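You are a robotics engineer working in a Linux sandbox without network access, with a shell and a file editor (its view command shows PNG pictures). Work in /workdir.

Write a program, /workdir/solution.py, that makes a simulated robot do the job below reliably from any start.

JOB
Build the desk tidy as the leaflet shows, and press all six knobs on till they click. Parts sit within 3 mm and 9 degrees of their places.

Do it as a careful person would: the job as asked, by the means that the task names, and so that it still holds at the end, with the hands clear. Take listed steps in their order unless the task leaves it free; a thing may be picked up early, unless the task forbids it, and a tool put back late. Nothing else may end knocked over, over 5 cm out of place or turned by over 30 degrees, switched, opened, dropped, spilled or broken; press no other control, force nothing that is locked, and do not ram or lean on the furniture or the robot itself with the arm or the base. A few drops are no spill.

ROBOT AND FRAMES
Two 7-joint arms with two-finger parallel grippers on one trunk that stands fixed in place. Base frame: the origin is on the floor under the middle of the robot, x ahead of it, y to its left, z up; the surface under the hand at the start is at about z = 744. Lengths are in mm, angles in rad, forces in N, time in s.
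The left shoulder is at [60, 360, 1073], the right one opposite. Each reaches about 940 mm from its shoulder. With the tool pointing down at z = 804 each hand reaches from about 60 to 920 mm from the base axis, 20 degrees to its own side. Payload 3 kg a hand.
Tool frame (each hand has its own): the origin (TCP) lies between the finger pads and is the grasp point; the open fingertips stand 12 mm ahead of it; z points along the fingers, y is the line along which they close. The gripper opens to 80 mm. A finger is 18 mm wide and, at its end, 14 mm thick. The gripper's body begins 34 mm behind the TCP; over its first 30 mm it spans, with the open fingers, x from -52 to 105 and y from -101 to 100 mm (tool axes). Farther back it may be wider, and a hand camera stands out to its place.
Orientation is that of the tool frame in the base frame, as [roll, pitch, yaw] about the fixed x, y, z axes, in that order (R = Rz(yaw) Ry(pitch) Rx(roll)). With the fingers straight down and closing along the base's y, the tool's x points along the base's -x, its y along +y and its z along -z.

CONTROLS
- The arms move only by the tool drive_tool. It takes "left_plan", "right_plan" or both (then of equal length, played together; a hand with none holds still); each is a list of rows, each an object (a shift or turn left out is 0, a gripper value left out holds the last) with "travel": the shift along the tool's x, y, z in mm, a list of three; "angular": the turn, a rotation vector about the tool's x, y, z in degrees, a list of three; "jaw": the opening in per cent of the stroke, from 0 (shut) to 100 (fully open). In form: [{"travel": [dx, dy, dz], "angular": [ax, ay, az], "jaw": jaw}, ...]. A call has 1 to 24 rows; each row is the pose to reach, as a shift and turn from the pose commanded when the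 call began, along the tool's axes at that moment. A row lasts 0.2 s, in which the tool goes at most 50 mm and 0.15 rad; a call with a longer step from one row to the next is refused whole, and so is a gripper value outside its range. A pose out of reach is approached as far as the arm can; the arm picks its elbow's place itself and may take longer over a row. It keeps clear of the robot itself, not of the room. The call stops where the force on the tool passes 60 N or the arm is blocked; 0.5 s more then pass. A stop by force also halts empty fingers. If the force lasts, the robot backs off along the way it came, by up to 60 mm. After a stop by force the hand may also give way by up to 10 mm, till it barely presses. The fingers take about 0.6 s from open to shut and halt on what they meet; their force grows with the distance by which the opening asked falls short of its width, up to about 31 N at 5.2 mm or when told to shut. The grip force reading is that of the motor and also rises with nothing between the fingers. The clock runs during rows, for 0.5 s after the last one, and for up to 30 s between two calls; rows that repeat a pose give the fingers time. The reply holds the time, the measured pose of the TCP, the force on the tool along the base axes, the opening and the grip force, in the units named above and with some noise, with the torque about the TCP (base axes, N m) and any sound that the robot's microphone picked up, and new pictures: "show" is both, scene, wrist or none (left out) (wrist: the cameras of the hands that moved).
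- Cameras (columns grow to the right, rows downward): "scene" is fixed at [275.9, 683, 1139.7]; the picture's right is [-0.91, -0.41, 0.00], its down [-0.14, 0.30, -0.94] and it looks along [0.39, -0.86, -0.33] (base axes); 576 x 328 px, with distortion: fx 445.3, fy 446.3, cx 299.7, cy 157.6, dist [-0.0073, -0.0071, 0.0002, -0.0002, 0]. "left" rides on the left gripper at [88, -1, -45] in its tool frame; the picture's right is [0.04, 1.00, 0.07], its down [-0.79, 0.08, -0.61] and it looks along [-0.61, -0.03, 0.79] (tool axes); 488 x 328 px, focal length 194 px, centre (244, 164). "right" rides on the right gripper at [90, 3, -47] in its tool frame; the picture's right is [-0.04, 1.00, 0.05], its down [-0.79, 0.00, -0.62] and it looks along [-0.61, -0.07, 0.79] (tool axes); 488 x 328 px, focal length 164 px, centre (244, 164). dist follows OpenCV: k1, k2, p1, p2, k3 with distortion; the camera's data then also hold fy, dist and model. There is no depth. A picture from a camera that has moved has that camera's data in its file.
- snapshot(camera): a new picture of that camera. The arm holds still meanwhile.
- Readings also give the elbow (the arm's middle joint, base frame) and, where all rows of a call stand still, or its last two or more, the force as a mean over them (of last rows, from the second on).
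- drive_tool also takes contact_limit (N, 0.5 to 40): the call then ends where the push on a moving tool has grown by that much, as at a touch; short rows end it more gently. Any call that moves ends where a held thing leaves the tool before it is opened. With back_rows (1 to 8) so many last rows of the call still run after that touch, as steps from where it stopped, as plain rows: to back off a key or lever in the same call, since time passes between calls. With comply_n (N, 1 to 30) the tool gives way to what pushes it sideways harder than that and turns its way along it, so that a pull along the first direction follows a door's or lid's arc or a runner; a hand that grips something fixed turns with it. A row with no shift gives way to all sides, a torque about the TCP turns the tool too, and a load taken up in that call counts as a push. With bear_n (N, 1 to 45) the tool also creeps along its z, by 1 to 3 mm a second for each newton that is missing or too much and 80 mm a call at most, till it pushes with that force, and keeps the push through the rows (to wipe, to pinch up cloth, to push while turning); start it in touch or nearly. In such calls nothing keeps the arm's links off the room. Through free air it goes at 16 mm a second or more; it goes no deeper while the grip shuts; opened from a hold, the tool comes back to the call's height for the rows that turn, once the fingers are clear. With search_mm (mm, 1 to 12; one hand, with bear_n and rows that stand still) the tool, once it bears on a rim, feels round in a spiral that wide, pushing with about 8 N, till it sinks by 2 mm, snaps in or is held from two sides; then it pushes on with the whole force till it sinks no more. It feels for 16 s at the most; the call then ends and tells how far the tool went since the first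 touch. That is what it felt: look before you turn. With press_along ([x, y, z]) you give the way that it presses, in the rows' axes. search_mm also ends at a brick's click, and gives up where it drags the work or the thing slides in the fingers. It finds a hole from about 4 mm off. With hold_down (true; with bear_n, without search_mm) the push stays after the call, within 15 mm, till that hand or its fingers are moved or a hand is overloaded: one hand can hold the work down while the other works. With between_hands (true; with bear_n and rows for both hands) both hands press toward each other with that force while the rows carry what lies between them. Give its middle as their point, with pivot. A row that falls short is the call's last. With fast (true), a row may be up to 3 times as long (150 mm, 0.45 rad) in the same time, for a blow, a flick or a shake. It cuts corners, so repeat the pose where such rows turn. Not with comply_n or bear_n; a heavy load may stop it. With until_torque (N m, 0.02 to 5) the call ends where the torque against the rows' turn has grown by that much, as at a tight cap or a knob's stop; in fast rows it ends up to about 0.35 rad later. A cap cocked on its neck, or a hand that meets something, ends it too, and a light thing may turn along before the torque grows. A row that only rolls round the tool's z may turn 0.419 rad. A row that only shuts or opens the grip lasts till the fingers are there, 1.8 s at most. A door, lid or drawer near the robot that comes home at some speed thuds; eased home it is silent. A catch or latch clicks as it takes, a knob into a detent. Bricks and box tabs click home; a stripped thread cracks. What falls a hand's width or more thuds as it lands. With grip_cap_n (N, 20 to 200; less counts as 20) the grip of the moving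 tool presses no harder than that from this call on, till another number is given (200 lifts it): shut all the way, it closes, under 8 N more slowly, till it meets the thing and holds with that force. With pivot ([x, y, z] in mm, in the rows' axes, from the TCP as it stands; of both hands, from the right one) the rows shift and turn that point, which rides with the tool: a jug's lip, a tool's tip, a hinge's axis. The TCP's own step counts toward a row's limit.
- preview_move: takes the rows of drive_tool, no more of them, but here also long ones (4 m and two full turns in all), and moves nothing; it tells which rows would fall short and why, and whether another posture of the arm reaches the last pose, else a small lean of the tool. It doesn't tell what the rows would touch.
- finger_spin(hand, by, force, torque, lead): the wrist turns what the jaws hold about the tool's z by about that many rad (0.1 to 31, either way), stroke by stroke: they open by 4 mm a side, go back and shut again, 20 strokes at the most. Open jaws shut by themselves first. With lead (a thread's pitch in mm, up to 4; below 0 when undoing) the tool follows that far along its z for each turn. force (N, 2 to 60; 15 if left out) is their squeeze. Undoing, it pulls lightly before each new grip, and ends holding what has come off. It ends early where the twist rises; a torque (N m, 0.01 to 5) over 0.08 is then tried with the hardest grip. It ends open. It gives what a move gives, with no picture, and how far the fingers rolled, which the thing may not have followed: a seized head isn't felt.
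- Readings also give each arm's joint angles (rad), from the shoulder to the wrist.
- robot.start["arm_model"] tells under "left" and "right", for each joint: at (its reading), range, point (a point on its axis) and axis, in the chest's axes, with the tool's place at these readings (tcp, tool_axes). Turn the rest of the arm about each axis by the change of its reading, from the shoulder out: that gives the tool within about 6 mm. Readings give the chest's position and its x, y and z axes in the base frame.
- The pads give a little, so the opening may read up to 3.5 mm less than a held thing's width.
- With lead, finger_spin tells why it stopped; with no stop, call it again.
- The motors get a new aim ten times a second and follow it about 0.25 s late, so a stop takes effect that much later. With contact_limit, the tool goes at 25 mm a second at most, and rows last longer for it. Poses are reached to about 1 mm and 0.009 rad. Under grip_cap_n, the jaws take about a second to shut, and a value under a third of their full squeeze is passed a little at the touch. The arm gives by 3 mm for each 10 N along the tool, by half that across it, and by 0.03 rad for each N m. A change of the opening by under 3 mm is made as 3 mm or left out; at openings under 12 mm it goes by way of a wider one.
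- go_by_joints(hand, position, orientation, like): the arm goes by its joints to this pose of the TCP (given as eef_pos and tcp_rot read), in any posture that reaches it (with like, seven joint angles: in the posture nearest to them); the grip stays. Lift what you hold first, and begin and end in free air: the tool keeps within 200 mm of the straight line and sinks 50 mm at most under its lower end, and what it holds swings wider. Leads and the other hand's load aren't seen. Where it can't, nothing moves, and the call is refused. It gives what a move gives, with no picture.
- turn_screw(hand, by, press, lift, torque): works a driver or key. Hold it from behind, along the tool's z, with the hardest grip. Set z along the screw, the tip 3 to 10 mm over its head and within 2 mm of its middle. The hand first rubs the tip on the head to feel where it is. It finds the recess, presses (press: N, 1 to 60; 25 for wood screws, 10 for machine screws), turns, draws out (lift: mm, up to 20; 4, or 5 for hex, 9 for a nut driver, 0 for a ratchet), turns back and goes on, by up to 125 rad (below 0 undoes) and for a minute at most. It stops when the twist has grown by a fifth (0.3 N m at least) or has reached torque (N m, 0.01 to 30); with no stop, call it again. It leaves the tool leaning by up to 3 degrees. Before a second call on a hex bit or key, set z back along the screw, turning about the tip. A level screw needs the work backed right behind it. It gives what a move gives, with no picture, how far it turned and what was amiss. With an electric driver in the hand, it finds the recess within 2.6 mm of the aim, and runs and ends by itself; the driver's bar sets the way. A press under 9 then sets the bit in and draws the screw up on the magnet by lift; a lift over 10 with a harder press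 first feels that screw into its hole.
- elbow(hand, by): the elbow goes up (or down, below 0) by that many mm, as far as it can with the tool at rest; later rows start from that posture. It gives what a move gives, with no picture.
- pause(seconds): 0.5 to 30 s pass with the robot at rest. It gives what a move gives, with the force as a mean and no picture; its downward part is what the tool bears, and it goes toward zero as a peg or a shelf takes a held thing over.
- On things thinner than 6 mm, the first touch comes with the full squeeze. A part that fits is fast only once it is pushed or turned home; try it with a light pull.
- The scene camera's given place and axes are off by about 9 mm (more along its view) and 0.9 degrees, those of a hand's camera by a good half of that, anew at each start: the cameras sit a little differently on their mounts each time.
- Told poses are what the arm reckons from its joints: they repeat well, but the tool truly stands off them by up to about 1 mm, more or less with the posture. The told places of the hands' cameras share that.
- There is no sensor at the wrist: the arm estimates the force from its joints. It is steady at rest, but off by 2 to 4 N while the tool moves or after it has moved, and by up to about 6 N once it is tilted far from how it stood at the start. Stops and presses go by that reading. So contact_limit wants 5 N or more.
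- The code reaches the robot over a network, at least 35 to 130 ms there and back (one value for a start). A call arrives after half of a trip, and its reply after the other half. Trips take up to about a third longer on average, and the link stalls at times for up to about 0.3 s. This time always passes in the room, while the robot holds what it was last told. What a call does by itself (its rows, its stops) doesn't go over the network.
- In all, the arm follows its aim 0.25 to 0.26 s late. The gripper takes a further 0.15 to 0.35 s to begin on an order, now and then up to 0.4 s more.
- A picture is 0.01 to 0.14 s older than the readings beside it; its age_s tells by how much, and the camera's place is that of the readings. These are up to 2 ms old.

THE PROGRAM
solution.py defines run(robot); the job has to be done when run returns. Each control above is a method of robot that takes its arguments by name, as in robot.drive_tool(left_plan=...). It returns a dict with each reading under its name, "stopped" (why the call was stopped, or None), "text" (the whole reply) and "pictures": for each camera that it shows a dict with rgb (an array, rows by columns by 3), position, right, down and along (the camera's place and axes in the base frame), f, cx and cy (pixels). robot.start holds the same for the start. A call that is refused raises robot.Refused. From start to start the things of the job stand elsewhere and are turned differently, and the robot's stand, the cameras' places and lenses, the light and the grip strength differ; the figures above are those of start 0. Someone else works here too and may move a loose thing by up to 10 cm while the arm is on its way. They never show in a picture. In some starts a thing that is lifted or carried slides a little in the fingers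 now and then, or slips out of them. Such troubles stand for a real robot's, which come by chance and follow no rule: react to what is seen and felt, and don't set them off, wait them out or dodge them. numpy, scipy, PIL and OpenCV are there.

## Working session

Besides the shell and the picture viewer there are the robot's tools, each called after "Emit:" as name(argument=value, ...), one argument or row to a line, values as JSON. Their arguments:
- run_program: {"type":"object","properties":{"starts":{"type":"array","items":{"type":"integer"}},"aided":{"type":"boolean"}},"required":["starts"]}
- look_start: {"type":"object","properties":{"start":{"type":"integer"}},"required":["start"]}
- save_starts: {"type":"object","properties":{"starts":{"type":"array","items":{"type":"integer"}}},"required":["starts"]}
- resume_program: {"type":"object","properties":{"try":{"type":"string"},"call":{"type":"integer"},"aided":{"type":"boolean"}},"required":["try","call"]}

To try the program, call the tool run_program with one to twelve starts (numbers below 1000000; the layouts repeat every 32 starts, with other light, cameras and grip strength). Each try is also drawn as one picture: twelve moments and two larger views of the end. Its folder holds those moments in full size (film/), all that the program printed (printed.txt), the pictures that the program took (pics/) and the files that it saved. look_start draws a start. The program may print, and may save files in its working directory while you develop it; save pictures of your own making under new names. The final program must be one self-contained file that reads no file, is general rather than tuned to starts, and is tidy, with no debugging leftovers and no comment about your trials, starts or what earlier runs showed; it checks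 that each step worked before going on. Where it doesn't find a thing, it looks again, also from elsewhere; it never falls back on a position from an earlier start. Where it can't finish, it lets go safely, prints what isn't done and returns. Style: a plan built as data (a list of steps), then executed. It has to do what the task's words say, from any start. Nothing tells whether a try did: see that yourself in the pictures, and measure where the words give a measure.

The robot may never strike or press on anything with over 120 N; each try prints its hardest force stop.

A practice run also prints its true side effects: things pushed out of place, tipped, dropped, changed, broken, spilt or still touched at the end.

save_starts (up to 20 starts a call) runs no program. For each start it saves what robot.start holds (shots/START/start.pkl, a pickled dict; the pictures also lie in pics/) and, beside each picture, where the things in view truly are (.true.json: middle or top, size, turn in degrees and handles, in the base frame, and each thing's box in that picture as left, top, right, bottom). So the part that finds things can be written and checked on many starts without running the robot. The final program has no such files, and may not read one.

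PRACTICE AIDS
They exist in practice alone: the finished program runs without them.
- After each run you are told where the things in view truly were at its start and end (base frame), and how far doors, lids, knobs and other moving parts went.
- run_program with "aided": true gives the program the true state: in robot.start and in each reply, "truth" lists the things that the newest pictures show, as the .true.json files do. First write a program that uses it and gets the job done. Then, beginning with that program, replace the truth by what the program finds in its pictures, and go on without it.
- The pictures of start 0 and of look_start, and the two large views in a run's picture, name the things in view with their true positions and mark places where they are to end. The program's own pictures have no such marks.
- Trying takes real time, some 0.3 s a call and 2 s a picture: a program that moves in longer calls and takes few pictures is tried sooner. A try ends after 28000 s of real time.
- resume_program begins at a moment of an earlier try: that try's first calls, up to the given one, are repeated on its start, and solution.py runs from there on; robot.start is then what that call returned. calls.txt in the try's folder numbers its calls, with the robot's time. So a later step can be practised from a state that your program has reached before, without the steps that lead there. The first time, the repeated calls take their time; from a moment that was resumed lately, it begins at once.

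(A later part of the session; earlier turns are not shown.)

```bash
cd /workdir && ls && cat build.py dev.py kits.py && wc -l src/*
```

```text
ba.py
build.py
c1
dev.py
kits.py
lib0.py
m2.py
m3.py
m4.py
m5.py
m6.py
meas.py
mont.py
pics
runs
shots
solution.py
src
start0
surv.py
t_collect.py
up.py
v
import glob,sys
fs=sorted(glob.glob('/workdir/src/[0-9]*.py'))
src=''.join(open(f).read() for f in fs)
for f in sys.argv[1:]: src+='\n\n'+open(f).read()
open('/workdir/solution.py','w').write(src.rstrip()+'\n'); compile(src,'solution.py','exec')
import glob,pickle,sys,time
for _f in sorted(glob.glob('/workdir/src/[0-9]*.py')): exec(compile(open(_f).read(),_f,'exec'))
np.set_printoptions(precision=2,suppress=True,linewidth=200)
def draw(view,things,k=3,others=None,crop=None,col=(255,0,0)):
    im=cv2.resize(view.rgb.clip(0,255).astype('u1'),None,fx=k,fy=k,interpolation=cv2.INTER_CUBIC); A=[]
    for t in things:
        p,d=visible_marks(view,t,things if others is None else others)
        for u in project(view.matrix()@t.pose,p)[0]:
            q=np.round((u+.5)*k-.5).astype(int); cv2.circle(im,tuple(q),1 if k>2 else 0,col if t.kind not in('knob','pink','orange') else (0,255,0),-1); A.append(q)
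    if crop:
        c=((project(view.matrix(),things[0].boxes[:,0].mean(0)[None])[0][0]+.5)*k); im=cv2.getRectSubPix(im,(crop,crop),tuple(np.round(c).clip(-3000,3000)+.5))
    return im[::-1,::-1,::-1].copy()
def grid(L,cols,f='/workdir/v/a.png'):
    L=list(L)
    while len(L)%cols: L.append(L[0]*0)
    cv2.imwrite(f,np.vstack([np.hstack(L[i:i+cols]) for i in range(0,len(L),cols)]))
import json,numpy as np
def truth(s):
    th={}
    for c in ['scene','left','right']:
        for t in json.load(open(f'/workdir/shots/{s}/pics/000_{c}.true.json'))['things']: th[(t['name'],tuple(t['centre']))]=t
    return list(th.values())
def kit(T):
    P=np.array([t['centre'][:2] for t in T if 'panel' in t['name'] or 'divider' in t['name']])
    c=P.mean(0); u=np.linalg.svd(P-c)[2][0]; u*=np.sign(u[1]); yaw=np.arctan2(-u[0],u[1])
    L=(P-c)@np.array([[np.cos(yaw),-np.sin(yaw)],[np.sin(yaw),np.cos(yaw)]])
    return c,yaw,L
if __name__=='__main__':
  for s in range(32):
    T=truth(s); c,yaw,L=kit(T)
    R=np.array([[np.cos(yaw),-np.sin(yaw)],[np.sin(yaw),np.cos(yaw)]])
    sc=np.abs(L[:,1]).mean()/177.5
    d=lambda p,y:int(np.hypot(*(c+R@np.array(p)*sc-[60,y])))
    print(s,c.round(),round(np.degrees(yaw),1),np.abs(L[:,1]).mean().round(1),np.abs(L[:,0]).mean().round(1),[t['size'][2] for t in T if 'post' in t['name']][0],'backrods L',[d([66,y],360) for y in(64,0,-64)],'R',[d([66,y],-360) for y in(64,0,-64)],'Lrack L',[d([x,177],360) for x in(-84,84)],'R',d([-84,177],-360),'Rrack R',[d([x,-177],-360) for x in(-84,84)],'L',d([-84,-177],360))
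  133 src/10_geometry.py
  192 src/20_shapes.py
  154 src/30_fit.py
  144 src/40_arms.py
   74 src/50_find.py
  697 total
```

```bash
cd /workdir && cat src/10_geometry.py src/20_shapes.py src/30_fit.py
```

```text
"""Builds the desk tidy: six posts, eight panels and six knobs, in the leaflet's order.

The hand cameras are calibrated on the kit itself, every part is located by fitting its
edges in the pictures, and each grasp is chosen by checking reach and clearance.
Lengths are in mm, poses are 4x4 matrices in the robot's base frame.
"""
import itertools
from dataclasses import dataclass, field

import cv2
import numpy as np
from scipy import ndimage
from scipy.spatial import ConvexHull
from scipy.spatial.transform import Rotation

# ---------------------------------------------------------------- poses and boxes

X, Y, Z = np.eye(3)
HANDS = ("left", "right")
SIDE = {"left": 1, "right": -1}
OTHER = {"left": "right", "right": "left"}


class Trouble(Exception):
    """A step did not work out; the message says what was seen or felt."""


def shift(x=0.0, y=0.0, z=0.0):
    pose = np.eye(4)
    pose[:3, 3] = x, y, z
    return pose


def motion(travel, rotation):
    """The pose with this shift and this rotation vector (rad)."""
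    pose = shift(*travel)
    pose[:3, :3] = cv2.Rodrigues(np.asarray(rotation, float))[0]
    return pose


def turn(axis, degrees):
    return motion((0, 0, 0), np.asarray(axis) * np.radians(degrees))


def inverse(pose):
    result = np.eye(4)
    result[:3, :3] = pose[:3, :3].T
    result[:3, 3] = -pose[:3, 3] @ pose[:3, :3]
    return result


def moved(pose, points):
    return np.asarray(points, float) @ pose[:3, :3].T + pose[:3, 3]


def nudged(pose, change):
    """The pose shifted by change[:3] and turned by change[3:6] about its origin, in base axes."""
    result = motion(pose[:3, 3] + change[:3], change[3:6])
    result[:3, :3] = result[:3, :3] @ pose[:3, :3]
    return result


def rotation_of(pose):
    return Rotation.from_matrix(pose[:3, :3]).as_rotvec()


def difference(goal, pose):
    """The change that nudges pose to goal."""
    return np.r_[goal[:3, 3] - pose[:3, 3], rotation_of(goal @ inverse(pose))]


def length(vectors):
    return np.sqrt(np.square(vectors).sum(-1))


def unit(vectors):
    vectors = np.asarray(vectors, float)
    return vectors / (length(vectors)[..., None] + 1e-12)


def cross(a, b):
    return np.array([a[1] * b[2] - a[2] * b[1], a[2] * b[0] - a[0] * b[2], a[0] * b[1] - a[1] * b[0]])


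def degrees_between(a, b):
    return np.degrees(np.arccos(np.clip(unit(a) @ unit(b), -1, 1)))


def along(position, axis):
    """A pose with its z on this axis and its y level."""
    z = unit(axis)
    y = unit(cross(Z, z)) if abs(z[2]) < 0.9999 else Y
    pose = shift(*position)
    pose[:3, :3] = np.c_[unit(cross(y, z)), cross(z, unit(cross(y, z))), z]
    return pose


def box(xs, ys, zs, pose=np.eye(4)):
    """An oriented box as five rows: its middle, its three axes and its half sizes."""
    spans = np.array([xs, ys, zs], float)
    return np.vstack([moved(pose, spans.mean(1)), pose[:3, :3].T, np.ptp(spans, axis=1) / 2])


def moved_boxes(pose, boxes):
    result = np.array(boxes, float).reshape(-1, 5, 3)
    result[:, :4] = result[:, :4] @ pose[:3, :3].T
    result[:, 0] += pose[:3, 3]
    return result


def corners(one_box):
    signs = np.array(list(itertools.product((-1, 1), repeat=3)))
    return one_box[0] + (signs * one_box[4]) @ one_box[1:4]


def clearance(first, second, enough=30.0):
    """The least gap between two sets of boxes, by separating axes; below 0 they overlap."""
    if not len(first) or not len(second):
        return enough
    spread = [np.einsum("nij,ni->nj", abs(b[:, 1:4]), b[:, 4]) for b in (first, second)]
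    apart = abs(first[:, None, 0] - second[None, :, 0]) - spread[0][:, None] - spread[1][None]
    i, j = np.nonzero(apart.max(2) < enough)
    if not len(i):
        return enough
    a, b = first[i], second[j]
    skew = np.cross(a[:, 1:4, None], b[:, None, 1:4]).reshape(-1, 9, 3) + 1e-6 * Z
    axes = np.concatenate([a[:, 1:4], b[:, 1:4], unit(skew), unit(a[:, :1] - b[:, :1] + 1e-6)], 1)
    gaps = abs(axes @ (a[:, 0] - b[:, 0])[:, :, None])
    for boxes in (a, b):
        gaps -= abs(axes @ boxes[:, 1:4].transpose(0, 2, 1)) @ boxes[:, 4, :, None]
    return min(enough, gaps.max(1).min())


# ---------------------------------------------------------------- the kit's shapes
# Sizes are those of a kit of scale 1. The kit's frame lies in the middle of the mat's top,
# with x toward the leaflet. A panel's frame lies in the middle of its lower edge, with y
# across its faces; those of a post and a knob lie in their middles, with z along the hole.

MAT_X, MAT_Y, MAT_THICKNESS = 144.5, 329.1, 10.5
BASE_X, BASE_TOP, PITCH = 50.0, 11.7, 70.0
ROD_SHOULDER, ROD_TIP = 89.7, 101.7
RODS = [(BASE_X + i * PITCH / 2, j * PITCH) for i in (1, -1) for j in (0, 1, -1)]
RACK_Y, RACK_TOP, RACK_FLOOR = 190.0, 15.7, 2.7
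RACK_SLOTS = [(x, y) for y in (RACK_Y, -RACK_Y) for x in (-90, -30, 30, 90)]
POST_WIDTH, POST_LENGTH = 22.0, 79.6
KNOB_WIDTH, KNOB_HEIGHT = 22.0, 17.0
KNOB_PROFILE = [(11.0, -8.5), (11.0, 2.5), (9.5, 6.0), (5.5, 8.5)]
PANEL_THICKNESS = 4.0
LEAFLET_WIDTH, LEAFLET_HEIGHT, LEAFLET_LEAN = 430.0, 360.0, 35.0


def arched(side, middle):
    arch = [(28 * t, middle - (middle - side) * t * t) for t in np.linspace(1, -1, 7)]
    return [(-28, 0), (28, 0)] + arch


PANEL_OUTLINES = {
    "teal": arched(70, 76),
    "yellow": [(-28, 0), (28, 0), (28, 74), (-28, 44)],
    "orange": arched(56, 62),
    "pink": arched(40, 46),
    "purple": [(-18, 0), (18, 0), (18, 8), (30, 8), (30, 52), (22, 60), (-22, 60), (-30, 52),
               (-30, 8), (-18, 8)],
}


class Shape:
    """Points on a body's edges, the convex solids that hide things, and boxes for clearance.

    A row of `marks` holds a point, the edge's direction, the normals of its two faces, and
    the widths of these faces.
    """

    def __init__(self, marks=(), solids=(), boxes=()):
        self.marks = np.array(marks, float).reshape(-1, 5, 3)
        self.solids = [np.array(solid, float) for solid in solids]
        self.boxes = np.array(boxes, float).reshape(-1, 5, 3)
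        self.planes = [np.unique(ConvexHull(s).equations.round(5), axis=0) for s in self.solids]

    def __add__(self, other):
        return Shape(np.r_[self.marks, other.marks], self.solids + other.solids,
                     np.r_[self.boxes, other.boxes])

    def placed(self, pose):
        return Shape(moved_boxes(pose, self.marks), [moved(pose, s) for s in self.solids],
                     moved_boxes(pose, self.boxes))

    def scaled(self, scale):
        factors = np.array([scale, 1, 1, 1, scale])[:, None]
        return Shape(self.marks * factors, [s * scale for s in self.solids], self.boxes * factors)

    def hides(self, eye, points):
        """Which of the points this shape hides from the eye, all in the shape's frame."""
        hidden = np.zeros(len(points), bool)
        rays = unit(eye - points)
        for solid, planes in zip(self.solids, self.planes):
            middle = solid.mean(0)
            miss = np.square(eye - middle).sum() - np.square(rays @ (eye - middle))
            near = np.flatnonzero(miss < np.square(solid - middle).sum(1).max())
            if len(near):
                slope = rays[near] @ planes[:, :3].T + 1e-9
                reach = -(points[near] @ planes[:, :3].T + planes[:, 3] + 0.1) / slope
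                enter = np.where(slope < 0, reach, 0).max(1).clip(0.5)
                leave = np.where(slope > 0, reach, np.inf).min(1)
                hidden[near] |= enter < np.minimum(leave, length(eye - points[near]))
        return hidden


def edge(start, end, normals, widths, spacing):
    start, end = np.array(start, float), np.array(end, float)
    count = max(1, int(length(end - start) / spacing) - 1)
    return [[start + (end - start) * (i + 1) / (count + 1), unit(end - start), *normals,
             (*widths, 0)] for i in range(count)]


def prism_marks(outline, low, high, spacing, foot=True):
    """Edge points of an upright prism over an anticlockwise outline."""
    ring = np.c_[np.array(outline, float), np.zeros(len(outline))]
    sides = np.roll(ring, -1, 0) - ring
    normals, widths = unit(np.cross(sides, Z)), length(sides)
    marks = []
    for i, corner in enumerate(ring):
        for height, normal in [(high, Z), (low, -Z)][:1 + foot]:
            marks += edge(corner + height * Z, corner + sides[i] + height * Z, (normals[i], normal),
                          (high - low, 20), spacing)
        if cross(normals[i - 1], normals[i])[2] > 0.5 and high - low > spacing:
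            marks += edge(corner + low * Z, corner + high * Z, (normals[i - 1], normals[i]),
                          (widths[i - 1], widths[i]), 1.5 * spacing)
    return marks


def block(xs, ys, zs, spacing=None, foot=True):
    """A cuboid; with no spacing it only hides things and stands in the way."""
    outline = [(xs[0], ys[0]), (xs[1], ys[0]), (xs[1], ys[1]), (xs[0], ys[1])]
    marks = prism_marks(outline, *zs, spacing, foot) if spacing else []
    return Shape(marks, [corners(box(xs, ys, zs))], [box(xs, ys, zs)])


def around(middle, half):
    return middle - half, middle + half


def post_shape():
    half, lip, floor, bore, end = POST_WIDTH / 2, 2.6, 6.5, 3.5, POST_LENGTH / 2
    side = [(half, -half), (half, -lip), (floor, -lip), (floor, lip), (half, lip)]
    quarters = [turn(Z, 90 * i) for i in range(4)]
    outline = np.vstack([side @ quarter[:2, :2].T for quarter in quarters])
    mouth = Shape(block(around(0, bore), around(0, bore), (end - 1, end), 2, False).marks)
    mouth.marks[:, 2] = Z
    solids = [corners(box((lip, half), (lip, half), (-end, end), quarter)) for quarter in quarters]
    solids.append(corners(box(around(0, floor), around(0, floor), (-end, end))))
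    body = Shape(prism_marks(outline, -end, end, 2.5), solids,
                 [box(around(0, half), around(0, half), (-end, end))])
    return body + mouth + mouth.placed(turn(X, 180))


def panel_shape(outline):
    half = PANEL_THICKNESS / 2
    ring = np.array(outline, float)
    solid = [(x, y, z) for x, y in ring for z in (-half, half)]
    top = ring[ring[:, 1] > 20][::-1]
    cuts = np.linspace(ring[:, 0].min(), ring[:, 0].max(), 5)
    boxes = [box(span, (0, np.interp(span, *top.T).max()), (-half, half)) for span in zip(cuts, cuts[1:])]
    return Shape(prism_marks(ring, -half, half, 2.5), [solid], boxes).placed(turn(X, 90))


def knob_shape():
    angles = np.linspace(0, 2 * np.pi, 12, endpoint=False)
    solid = [(r * np.cos(a), r * np.sin(a), z) for r, z in KNOB_PROFILE for a in angles]
    half = KNOB_WIDTH / 2
    boxes = [box(around(0, half), around(0, 0.42 * half), around(0, KNOB_HEIGHT / 2), turn(Z, a))
             for a in (0, 45, 90, 135)]
    return Shape([], [solid], boxes)


def mat_shape():
    """The mat with its two racks and its pegs."""
    shape = block(around(0, MAT_X), around(0, MAT_Y), (-MAT_THICKNESS, 0), 12, False)
    for side in (1, -1):
        shape += block(around(0, 104.7), around(side * RACK_Y, 36), (0, RACK_TOP), 8)
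        for x in (-75, 0, 75):
            shape += block(around(x, 2.5), around(side * 284, 2.5), (0, 13))
    return shape


def base_shape():
    """The tidy's base with its slot and its six rods."""
    shape = block(around(BASE_X, 57), around(0, 92), (0, BASE_TOP), 5, False)
    slot = block(around(BASE_X, 2.2), around(-PITCH / 2, 18.6), (BASE_TOP - 1, BASE_TOP), 3, False).marks
    slot[:, 2] = Z
    shape += Shape(slot, [], [box(around(BASE_X, 63), around(0, 98), (0, 7))])
    for x, y in RODS:
        rod = block(around(x, 2.9), around(y, 2.9), (BASE_TOP, ROD_TIP), 2.5, False)
        shape += Shape(rod.marks[rod.marks[:, 0, 2] < ROD_SHOULDER - 1], rod.solids, rod.boxes)
    return shape


FINGER = (block((-9, 9), (0, 14), (-8, 12)) + block((-10, 10), (7, 21), (-15, -8))
          + block((-11, 11), (11, 27), (-35, -15)))
WRIST = np.array([
    box((-21, 21), (-102, 102), (-100, -34)),
    box((-32, 32), (-102, 102), (-115, -75)),
    box((-53, -20), (-18, 18), (-82, -44)),
    box((-46, 46), (-46, 46), (-260, -100)),
    box((-85, 0), (0, 85), (-150, -105)),
])
CAMERA_BODY = np.array([box((-14, 14), (-14, 14), (-31, -2))])


@dataclass(eq=False)
class Thing:
    kind: str
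    shape: Shape
    pose: np.ndarray
    fitted: bool = False

    @property
    def position(self):
        return self.pose[:3, 3]

    @property
    def boxes(self):
        return moved_boxes(self.pose, self.shape.boxes)


# ---------------------------------------------------------------- fitting shapes to pictures


@dataclass(eq=False)
class Lens:
    """How a hand camera truly sits against its told place."""
    error: np.ndarray = field(default_factory=lambda: np.eye(4))


class View:
    """One picture of a hand camera, with the fingers that stand in it."""

    def __init__(self, picture, hand, lens, tool, gap):
        self.hand, self.lens, self.tool = hand, lens, tool
        self.told = shift(*picture["position"])
        axes = np.c_[picture["right"], picture["down"], picture["along"]]
        self.told[:3, :3] = Rotation.from_matrix(axes).as_matrix()
        self.inner = np.array([[picture["f"], 0, picture["cx"] - 0.5],
                               [0, picture.get("fy", picture["f"]), picture["cy"] - 0.5], [0, 0, 1]])
        self.rgb = np.asarray(picture["rgb"], np.float32)
        if picture.get("dist") is not None:
            self.rgb = cv2.undistort(self.rgb, self.inner, np.asarray(picture["dist"], float))
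        self.fingers = [Thing("finger", FINGER, tool @ turn(Z, a) @ shift(y=gap / 2 - 1, z=1)) for a in (0, 180)]

    @property
    def camera(self):
        return self.told @ self.lens.error

    def matrix(self, camera=None):
        """The 3x4 projection, with the calibrated camera or a trial one."""
        return self.inner @ inverse(self.camera if camera is None else camera)[:3]

    def shows(self, points, things=()):
        """Which points lie in the picture and behind neither the things nor the fingers."""
        pixels, depth = project(self.matrix(), points)
        seen = (depth > 20) & (pixels > 3).all(1) & (pixels < np.array(self.rgb.shape[1::-1]) - 4).all(1)
        eye = self.camera[:3, 3]
        for thing in [*self.fingers, *things]:
            back = inverse(thing.pose)
            seen[seen] = ~thing.shape.hides(moved(back, eye), moved(back, points[seen]))
        return seen


def project(matrix, points):
    rays = points @ matrix[:, :3].T + matrix[:, 3]
    return rays[..., :2] / np.maximum(rays[..., 2:], 1e-3), rays[..., 2]


def sample(image, pixels, outside=0.0, smooth=cv2.INTER_LINEAR):
    """The image's values at a two-dimensional array of pixel places."""
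    return cv2.remap(image, pixels.astype(np.float32), None, smooth, borderValue=(outside,) * 4)


def knob_outline(eye, scale):
    """Points and directions of a knob's outline as seen from the eye, in the knob's frame."""
    angles = np.linspace(0, 2 * np.pi, 40, endpoint=False)
    cloud = scale * np.vstack([np.c_[r * np.cos(angles), r * np.sin(angles), np.full(40, z)]
                               for r, z in KNOB_PROFILE])
    seen = moved(inverse(along(eye, -eye)), cloud)
    flat = seen[:, :2] / seen[:, 2:]
    ring = ConvexHull(flat).vertices
    ring = np.r_[ring, ring[0]]
    run = np.r_[0, np.cumsum(length(np.diff(flat[ring], axis=0)))]
    stations = (np.arange(40) + 0.5) / 40 * run[-1]
    points = np.array([np.interp(stations, run, cloud[ring, k]) for k in range(3)]).T
    return points, unit(np.diff(cloud[ring], axis=0))[np.searchsorted(run, stations) - 1]


def visible_marks(view, thing, others):
    """The thing's edge points and directions (in its own frame) that the view shows cleanly."""
    eye = moved(inverse(thing.pose), view.camera[:3, 3])
    if thing.kind == "knob":
        points, directions = knob_outline(eye, 2 * thing.shape.boxes[0, 4, 2] / KNOB_HEIGHT)
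    else:
        marks = thing.shape.marks
        rays = eye - marks[:, 0]
        facing = np.einsum("nij,nj->ni", marks[:, 2:4], unit(rays))
        breadth = facing * marks[:, 4, :2] * (view.inner[0, 0] / length(rays))[:, None]
        keep = (facing > 0.02).any(1) & ~((breadth > 0.3) & (breadth < 1.8)).any(1)
        keep[keep] = ~thing.shape.hides(eye, marks[keep, 0])
        points, directions = marks[keep, 0], marks[keep, 1]
    seen = view.shows(moved(thing.pose, points), [other for other in others if other is not thing])
    return points[seen], directions[seen]


def find_edges(view, matrix, points, directions, radius):
    """For each edge point: the nearby edge in the picture, its normal, and its contrast."""
    pixels = project(matrix, points)[0]
    tangents = unit(project(matrix, points + 0.5 * directions)[0] - pixels)
    normals = tangents[:, ::-1] * [1, -1]
    offsets = np.arange(-radius - 1, radius + 1.01, 0.5)
    line = pixels[:, None] + offsets[:, None] * normals[:, None]
    profile = sum(sample(view.rgb, line + k * tangents[:, None], smooth=cv2.INTER_CUBIC) for k in (-1, 0, 1)) / 3
    slope = length(profile[:, 2:] - profile[:, :-2])
    before, here, after = slope[:, :-2], slope[:, 1:-1], slope[:, 2:]
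    offsets = offsets[2:-2]
    merit = ((here >= before) & (here > after)) * here * np.exp(-1.5 * np.square(offsets / radius))
    best = np.arange(len(points)), merit.argmax(1)
    bend = np.minimum(before[best] - 2 * here[best] + after[best], -1e-6)
    found = offsets[best[1]] + np.clip(0.25 * (before[best] - after[best]) / bend, -0.25, 0.25)
    return pixels + found[:, None] * normals, normals, here[best] * (merit[best] > 0)


@dataclass
class Fit:
    values: np.ndarray
    spread: np.ndarray
    agreement: float
    count: int


def fit_edges(sights, model, sigmas, radii):
    """Finds the values for which model(values), one projection for each sight, meets the pictures.

    A sight is (view, points, directions); sigmas say how far each value may be from zero,
    and radii how many pixels around each edge are searched in each round.
    """
    sigmas = np.asarray(sigmas, float)
    values, steps = np.zeros(len(sigmas)), np.diag(sigmas * 1e-3)
    used = [i for i, sight in enumerate(sights) if len(sight[1])]
    normal, agreeing = np.diag(sigmas ** -2.0), 0
    for radius in radii:
        matrices = np.array(model(values))
        edges = {i: find_edges(sights[i][0], matrices[i], *sights[i][1:], radius) for i in used}
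        slopes = np.array([(np.array(model(values + step)) - matrices) / step.sum() for step in steps])
        for tolerance in (radius / 2, radius / 3, radius / 5):
            normal, pull, agreeing = np.diag(sigmas ** -2.0), -values / sigmas ** 2, 0
            matrices = model(values)
            for i in used:
                points, (targets, normals, contrast) = sights[i][1], edges[i]
                pixels, depth = project(matrices[i], points)
                miss = ((pixels - targets) * normals).sum(1)
                weight = np.clip((contrast - 3) / 15, 0, 1) / np.square(1 + np.square(miss / tolerance) / 2) * 4
                by_ray = np.c_[normals, -(normals * pixels).sum(1)] / depth[:, None]
                by_matrix = by_ray[:, :, None] * np.c_[points, np.ones(len(points))][:, None]
                jacobian = by_matrix.reshape(-1, 12) @ slopes[:, i].reshape(-1, 12).T
                normal += jacobian.T @ (jacobian * weight[:, None])
                pull -= jacobian.T @ (weight * miss)
                agreeing += (np.clip((contrast - 3) / 6, 0, 1) * (abs(miss) < 0.7)).sum()
            values = values + np.linalg.solve(normal, pull)
    count = sum(len(sight[1]) for sight in sights)
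    return Fit(values, np.sqrt(np.diag(np.linalg.inv(normal))), agreeing / max(count, 1), count)


def fit_thing(thing, views, others, sigmas, radii=(3, 2, 1.5)):
    """Moves the thing, along and about its own axes, to where the views show it."""
    start = thing.pose
    sights = [(view, *visible_marks(view, thing, others)) for view in views]
    matrices = np.array([view.matrix() @ start for view in views]).reshape(-1, 3, 4)
    fit = fit_edges(sights, lambda v: matrices @ motion(v[:3], v[3:]), sigmas, radii)
    thing.pose = start @ motion(fit.values[:3], fit.values[3:])
    return fit
```

```bash
cd /workdir && cat src/00* src/40_arms.py src/50_find.py t_collect.py
```

```text
# ---------------------------------------------------------------- the arms

DOWN = np.diag([-1.0, 1, -1, 1])
SHOULDER = {hand: np.array([60.0, 360.0 * SIDE[hand], 1073.0]) for hand in HANDS}
UPPER_ARM, FOREARM, WRIST_OFFSET, TOOL_LENGTH = 326.6, 392.8, 88.0, 207.0
FULL_STRETCH = 711.0
STROKE = 80.0
ROW_TRAVEL, ROW_TURN, ROWS_PER_CALL = 42.0, 0.13, 24
REST = {hand: shift(380, 500 * SIDE[hand], 1040) @ DOWN for hand in HANDS}


@dataclass
class Posture:
    """An estimate, with the elbow up, of how the arm stands at a pose; angles in degrees."""
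    wrist: np.ndarray
    forearm: np.ndarray
    stretch: float
    swivel: float
    bend: float
    roll: float

    @property
    def strain(self):
        """0 for an easy posture, more toward the joints' ends, infinite beyond them."""
        if not (270 < self.stretch < FULL_STRETCH and abs(self.swivel) < 115
                and 14 < self.bend < 150 and -195 < self.roll < 105):
            return np.inf
        return (max(0, self.stretch - 680) / 25 + max(0, abs(self.swivel) - 60) / 50
                + max(0, 28 - self.bend) / 15 + max(0, abs(self.roll + 45) - 120) / 30)


def posture(hand, pose):
    axis = pose[:3, 2]
    flange = pose[:3, 3] - TOOL_LENGTH * axis - SHOULDER[hand]
    forearm = unit(unit(flange) - 0.5 * Z)
    for _ in range(4):
        offset = unit(forearm - (forearm @ axis) * axis)
        wrist = flange - WRIST_OFFSET * offset
        stretch = length(wrist)
        cosine = (FOREARM ** 2 + stretch ** 2 - UPPER_ARM ** 2) / (2 * FOREARM * stretch)
        dip = np.arccos(min(1.0, cosine)) + np.radians(12.1)
        level = unit(cross(Z, wrist))
        forearm = (np.cos(dip) * wrist - np.sin(dip) * cross(wrist, level)) / stretch
    swivel = np.arctan2(offset @ level, offset @ cross(forearm, level))
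    roll = np.arctan2(-offset @ pose[:3, 1], -offset @ pose[:3, 0])
    return Posture(wrist + SHOULDER[hand], forearm, stretch, np.degrees(swivel),
                   degrees_between(forearm, axis), (SIDE[hand] * np.degrees(roll) + 225) % 360 - 225)


def within_reach(hand, pose, stretch=FULL_STRETCH - 1):
    """The pose, drawn level toward the shoulder as far as the arm's length asks."""
    for _ in range(3):
        stance = posture(hand, pose)
        if stance.stretch <= stretch:
            break
        pose = shift(*unit((SHOULDER[hand] - stance.wrist)[:2]) * (stance.stretch - stretch + 0.2)) @ pose
    return pose


def straight(start, goal, step=ROW_TRAVEL):
    """Poses from the start (left out) to the goal, one for each row."""
    change = difference(goal, start)
    count = int(max(length(change[:3]) / step, length(change[3:]) / ROW_TURN)) + 1
    return [nudged(start, change * (i + 1) / count) for i in range(count)]


def sweep(hand, start, goal):
    """Poses from the start (left out) to the goal that roll the wrist the way its joint allows."""
    def lean_and_heading(pose):
        lean = unit(cross(-Z, pose[:3, 2])) * np.arccos(np.clip(-pose[2, 2], -1, 1))
        upright = motion((0, 0, 0), -lean) @ pose @ DOWN
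        heading = np.degrees(np.arctan2(upright[1, 0], upright[0, 0]))
        stance = posture(hand, pose)
        expected = np.degrees(np.arctan2(stance.forearm[1], stance.forearm[0])) + SIDE[hand] * stance.roll
        return np.r_[pose[:3, 3], lean, heading + 360 * round((expected - heading) / 360)]

    first, last = lean_and_heading(start), lean_and_heading(goal)
    change = last - first
    angle = np.hypot(length(change[3:6]), np.radians(change[6]))
    count = int(1.05 * max(length(change[:3]) / ROW_TRAVEL, angle / ROW_TURN)) + 1
    between = [first + change * i / count for i in range(1, count)]
    return [within_reach(hand, motion(v[:3], v[3:6]) @ turn(Z, v[6]) @ DOWN) for v in between] + [goal]


class Arms:
    """The robot's controls in terms of poses in the base frame."""

    def __init__(self, robot):
        self.robot, self.reading = robot, robot.start
        self.aim = {hand: self.pose(hand) for hand in HANDS}
        self.lens = {hand: Lens() for hand in HANDS}
        self.mount = {}

    def pose(self, hand):
        pose = shift(*self.reading[f"{hand}_eef_pos"])
        pose[:3, :3] = Rotation.from_euler("xyz", self.reading[f"{hand}_tcp_rot"]).as_matrix()
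        return pose

    def gap(self, hand):
        return self.reading[f"{hand}_finger_gap"]

    def force(self, hand):
        return np.array(self.reading[f"{hand}_ft_force"], float)

    def boxes(self, hand, gap):
        """The hand's boxes in the tool's frame."""
        fingers = [moved_boxes(turn(Z, a) @ shift(y=gap / 2), FINGER.boxes) for a in (0, 180)]
        return np.vstack([*fingers, WRIST, moved_boxes(self.mount[hand] @ self.lens[hand].error, CAMERA_BODY)])

    def look(self, hand):
        picture = self.robot.snapshot(camera=hand)["pictures"][hand]
        view = View(picture, hand, self.lens[hand], self.pose(hand), self.gap(hand))
        self.mount.setdefault(hand, inverse(view.tool) @ view.told)
        return view

    def rows(self, hand, poses):
        steps = [inverse(self.aim[hand]) @ pose for pose in poses]
        return [{"travel": s[:3, 3].tolist(), "angular": np.degrees(rotation_of(s)).tolist()} for s in steps]

    def drive(self, hand, waypoints, step=ROW_TRAVEL, gap=None, settle=1, **options):
        """Goes through the waypoints, and returns why the robot stopped early, if it did."""
        poses = [self.aim[hand]]
        for waypoint in waypoints:
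            poses += straight(poses[-1], waypoint, step)
        poses = poses[1:] + poses[-1:] * settle
        for first in range(0, len(poses), ROWS_PER_CALL):
            batch = poses[first:first + ROWS_PER_CALL]
            rows = self.rows(hand, batch)
            if gap is not None:
                rows[0]["jaw"] = float(np.clip(100 * gap / STROKE, 0, 100))
            self.reading = self.robot.drive_tool(**{f"{hand}_plan": rows}, **options)
            self.aim[hand] = batch[-1]
            miss = difference(self.aim[hand], self.pose(hand))
            short = length(miss[:3]) > 4 + 0.35 * length(self.force(hand)) or length(miss[3:]) > 0.06
            if self.reading["stopped"] or short or "bear_n" in options:
                self.aim[hand] = self.pose(hand)
                return self.reading["stopped"] or "fell short"
        return None

    def set_gap(self, hand, gap):
        self.drive(hand, [], gap=gap, settle=2)
        return self.gap(hand)


# ---------------------------------------------------------------- finding the kit

TABLE_HEIGHT = 744.0


def plane(pose, xs, ys):
    """A grid of points on the pose's xy plane, rows along x."""
    x, y = np.meshgrid(xs, ys, indexing="ij")
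    return moved(pose, np.stack([x, y, 0 * x], -1)).astype(np.float32)


def free_pixels(view, things=()):
    """1 where the picture shows neither the hand nor any of the things."""
    mask = np.ones(view.rgb.shape[:2], np.float32)
    for thing in [*view.fingers, *things]:
        matrix = view.matrix() @ thing.pose
        for solid in thing.shape.solids:
            pixels, depth = project(matrix, solid)
            if depth.min() > 5:
                cv2.fillConvexPoly(mask, cv2.convexHull(pixels.round().astype(np.int32)), 0)
    return mask


def rough_kit(views):
    """The kit's pose to about a centimetre, from the pattern of the blue mat, and how well it fits."""
    cell = 5.0
    xs, ys = np.arange(150, 1100, cell), np.arange(-800, 800, cell)
    ground = plane(shift(z=TABLE_HEIGHT + MAT_THICKNESS), xs, ys)
    total, count = 0, 0
    for view in views:
        logs = np.log(view.rgb + 12)
        pixels = project(view.matrix(), ground)[0]
        blue, seen = sample(logs[..., 2] - logs[..., 0], pixels), sample(free_pixels(view), pixels)
        blue -= cv2.blur(blue * seen, (41, 41)) / (cv2.blur(seen, (41, 41)) + 1e-3)
        total, count = total + seen * np.clip(blue, -0.3, 0.3), count + seen
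    picture = (total / (count + 0.5)).astype(np.float32)
    us, vs = np.arange(-260, 261, cell), np.arange(-400, 401, cell)
    matches = []
    for heading in np.arange(-36, 36.1, 1.5):
        x, y, _ = np.moveaxis(plane(turn(Z, -heading), us, vs), -1, 0) / 0.96
        rack = (abs(x) < 105) & (abs(abs(y) - RACK_Y) < 36)
        base = (abs(x - BASE_X) < 57) & (abs(y) < 92)
        mat = (abs(x) < MAT_X) & (abs(y) < MAT_Y) & ~rack & ~base
        area = (abs(x) < MAT_X + 40) & (abs(y) < MAT_Y + 50)
        pattern = ((mat - mat[area].mean()) * area).astype(np.float32)
        _, score, _, (j, i) = cv2.minMaxLoc(cv2.matchTemplate(picture, pattern, cv2.TM_CCORR))
        pose = shift(xs[i] - us[0], ys[j] - vs[0], TABLE_HEIGHT + MAT_THICKNESS) @ turn(Z, heading)
        matches.append((pose, score / abs(pattern).sum()))
    return max(matches, key=lambda match: match[1])


def calibrate(views, kit, rounds):
    """Fits the kit's pose and scale and both cameras' mounts; returns pose, scale and the last fit."""
    scale, nominal = 0.96, mat_shape() + base_shape()
    lenses = {view.hand: view.lens for view in views}
    for radii in rounds:
        whole = Thing("kit", nominal.scaled(scale), kit)
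        sights = [(view, *visible_marks(view, whole, [])) for view in views]

        def model(values):
            pose = kit @ motion(values[:3], values[3:6]) @ np.diag([1 + values[6]] * 3 + [1])
            changes = values[7:].reshape(-1, 6)
            errors = {hand: motion(change[:3], change[3:]) for hand, change in zip(HANDS, changes)}
            return [view.matrix(shift(*slack) @ view.camera @ errors[view.hand]) @ pose
                    for view, slack in zip(views, values[19:].reshape(-1, 3))]

        slack = [0.25] * (6 * ((len(views) + 1) // 2))
        fit = fit_edges(sights, model, [15, 15, 15, 0.001, 0.001, 0.05, 0.04] + 2 * ([4] * 3 + [0.007] * 3) + slack, radii)
        kit, scale = kit @ motion(fit.values[:3], fit.values[3:6]), scale * (1 + fit.values[6])
        for hand, change in zip(HANDS, fit.values[7:19].reshape(2, 6)):
            lenses[hand].error = lenses[hand].error @ motion(change[:3], change[3:])
    return kit, scale, fit


import pickle,time
SURVEY = [(-130, 330, 165, 0, 20), (10, 430, 165, 30, 20), (150, 330, 165, 0, 10), (130, 270, 160, -150, 10),
          (120, 90, 150, -170, 10), (20, 70, 135, -170, 0), (20, 70, 135, -85, 0), (20, 70, 135, 0, 0), (20, 70, 135, 70, 0),
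          (10, 90, 150, 60, 35), (-120, 90, 160, 0, 35), (-90, 130, 150, -100, 35), (110, 170, 160, -20, 5), (-40, 200, 260, 0, 10)]
def run(robot):
    a=Arms(robot); V=[a.look(h) for h in HANDS]; t=time.time()
    for h in sorted(HANDS,key=lambda h:-SIDE[h]*a.pose(h)[1,3])[::-1]:
        print(a.drive(h,sweep(h,a.aim[h],shift(540,230*SIDE[h],1030)@turn(Y,15)@DOWN),settle=2))
    V+=[a.look(h) for h in HANDS]
    K,sc=rough_kit(V); print(K[:3,3],sc)
    for h in HANDS:
        a.drive(OTHER[h],sweep(OTHER[h],a.aim[OTHER[h]],REST[OTHER[h]]),settle=0)
        for x,y,z,hd,dip in SURVEY:
            g=within_reach(h,K@shift(x,y*SIDE[h],z)@turn(Z,hd*SIDE[h])@turn(Y,dip)@DOWN,700); p=posture(h,g)
            if p.strain>1e9: print('skip',p); continue
            r=a.drive(h,sweep(h,a.aim[h],g),settle=2); V.append(a.look(h))
            print(h,r,np.round([p.stretch,p.swivel,p.bend,p.roll]),np.degrees(a.reading[h+'_joint angles']).round(),difference(g,a.pose(h))[:3].round(1))
    out=[dict(hand=v.hand,tool=v.tool,told=v.told,inner=v.inner,rgb=v.rgb.astype('u1')) for v in V]
    pickle.dump((out,a.reading.get('truth')),open('survey.pkl','wb')); print(time.time()-t); print(' '*2500)cat: 'src/00*': No such file or directory
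```

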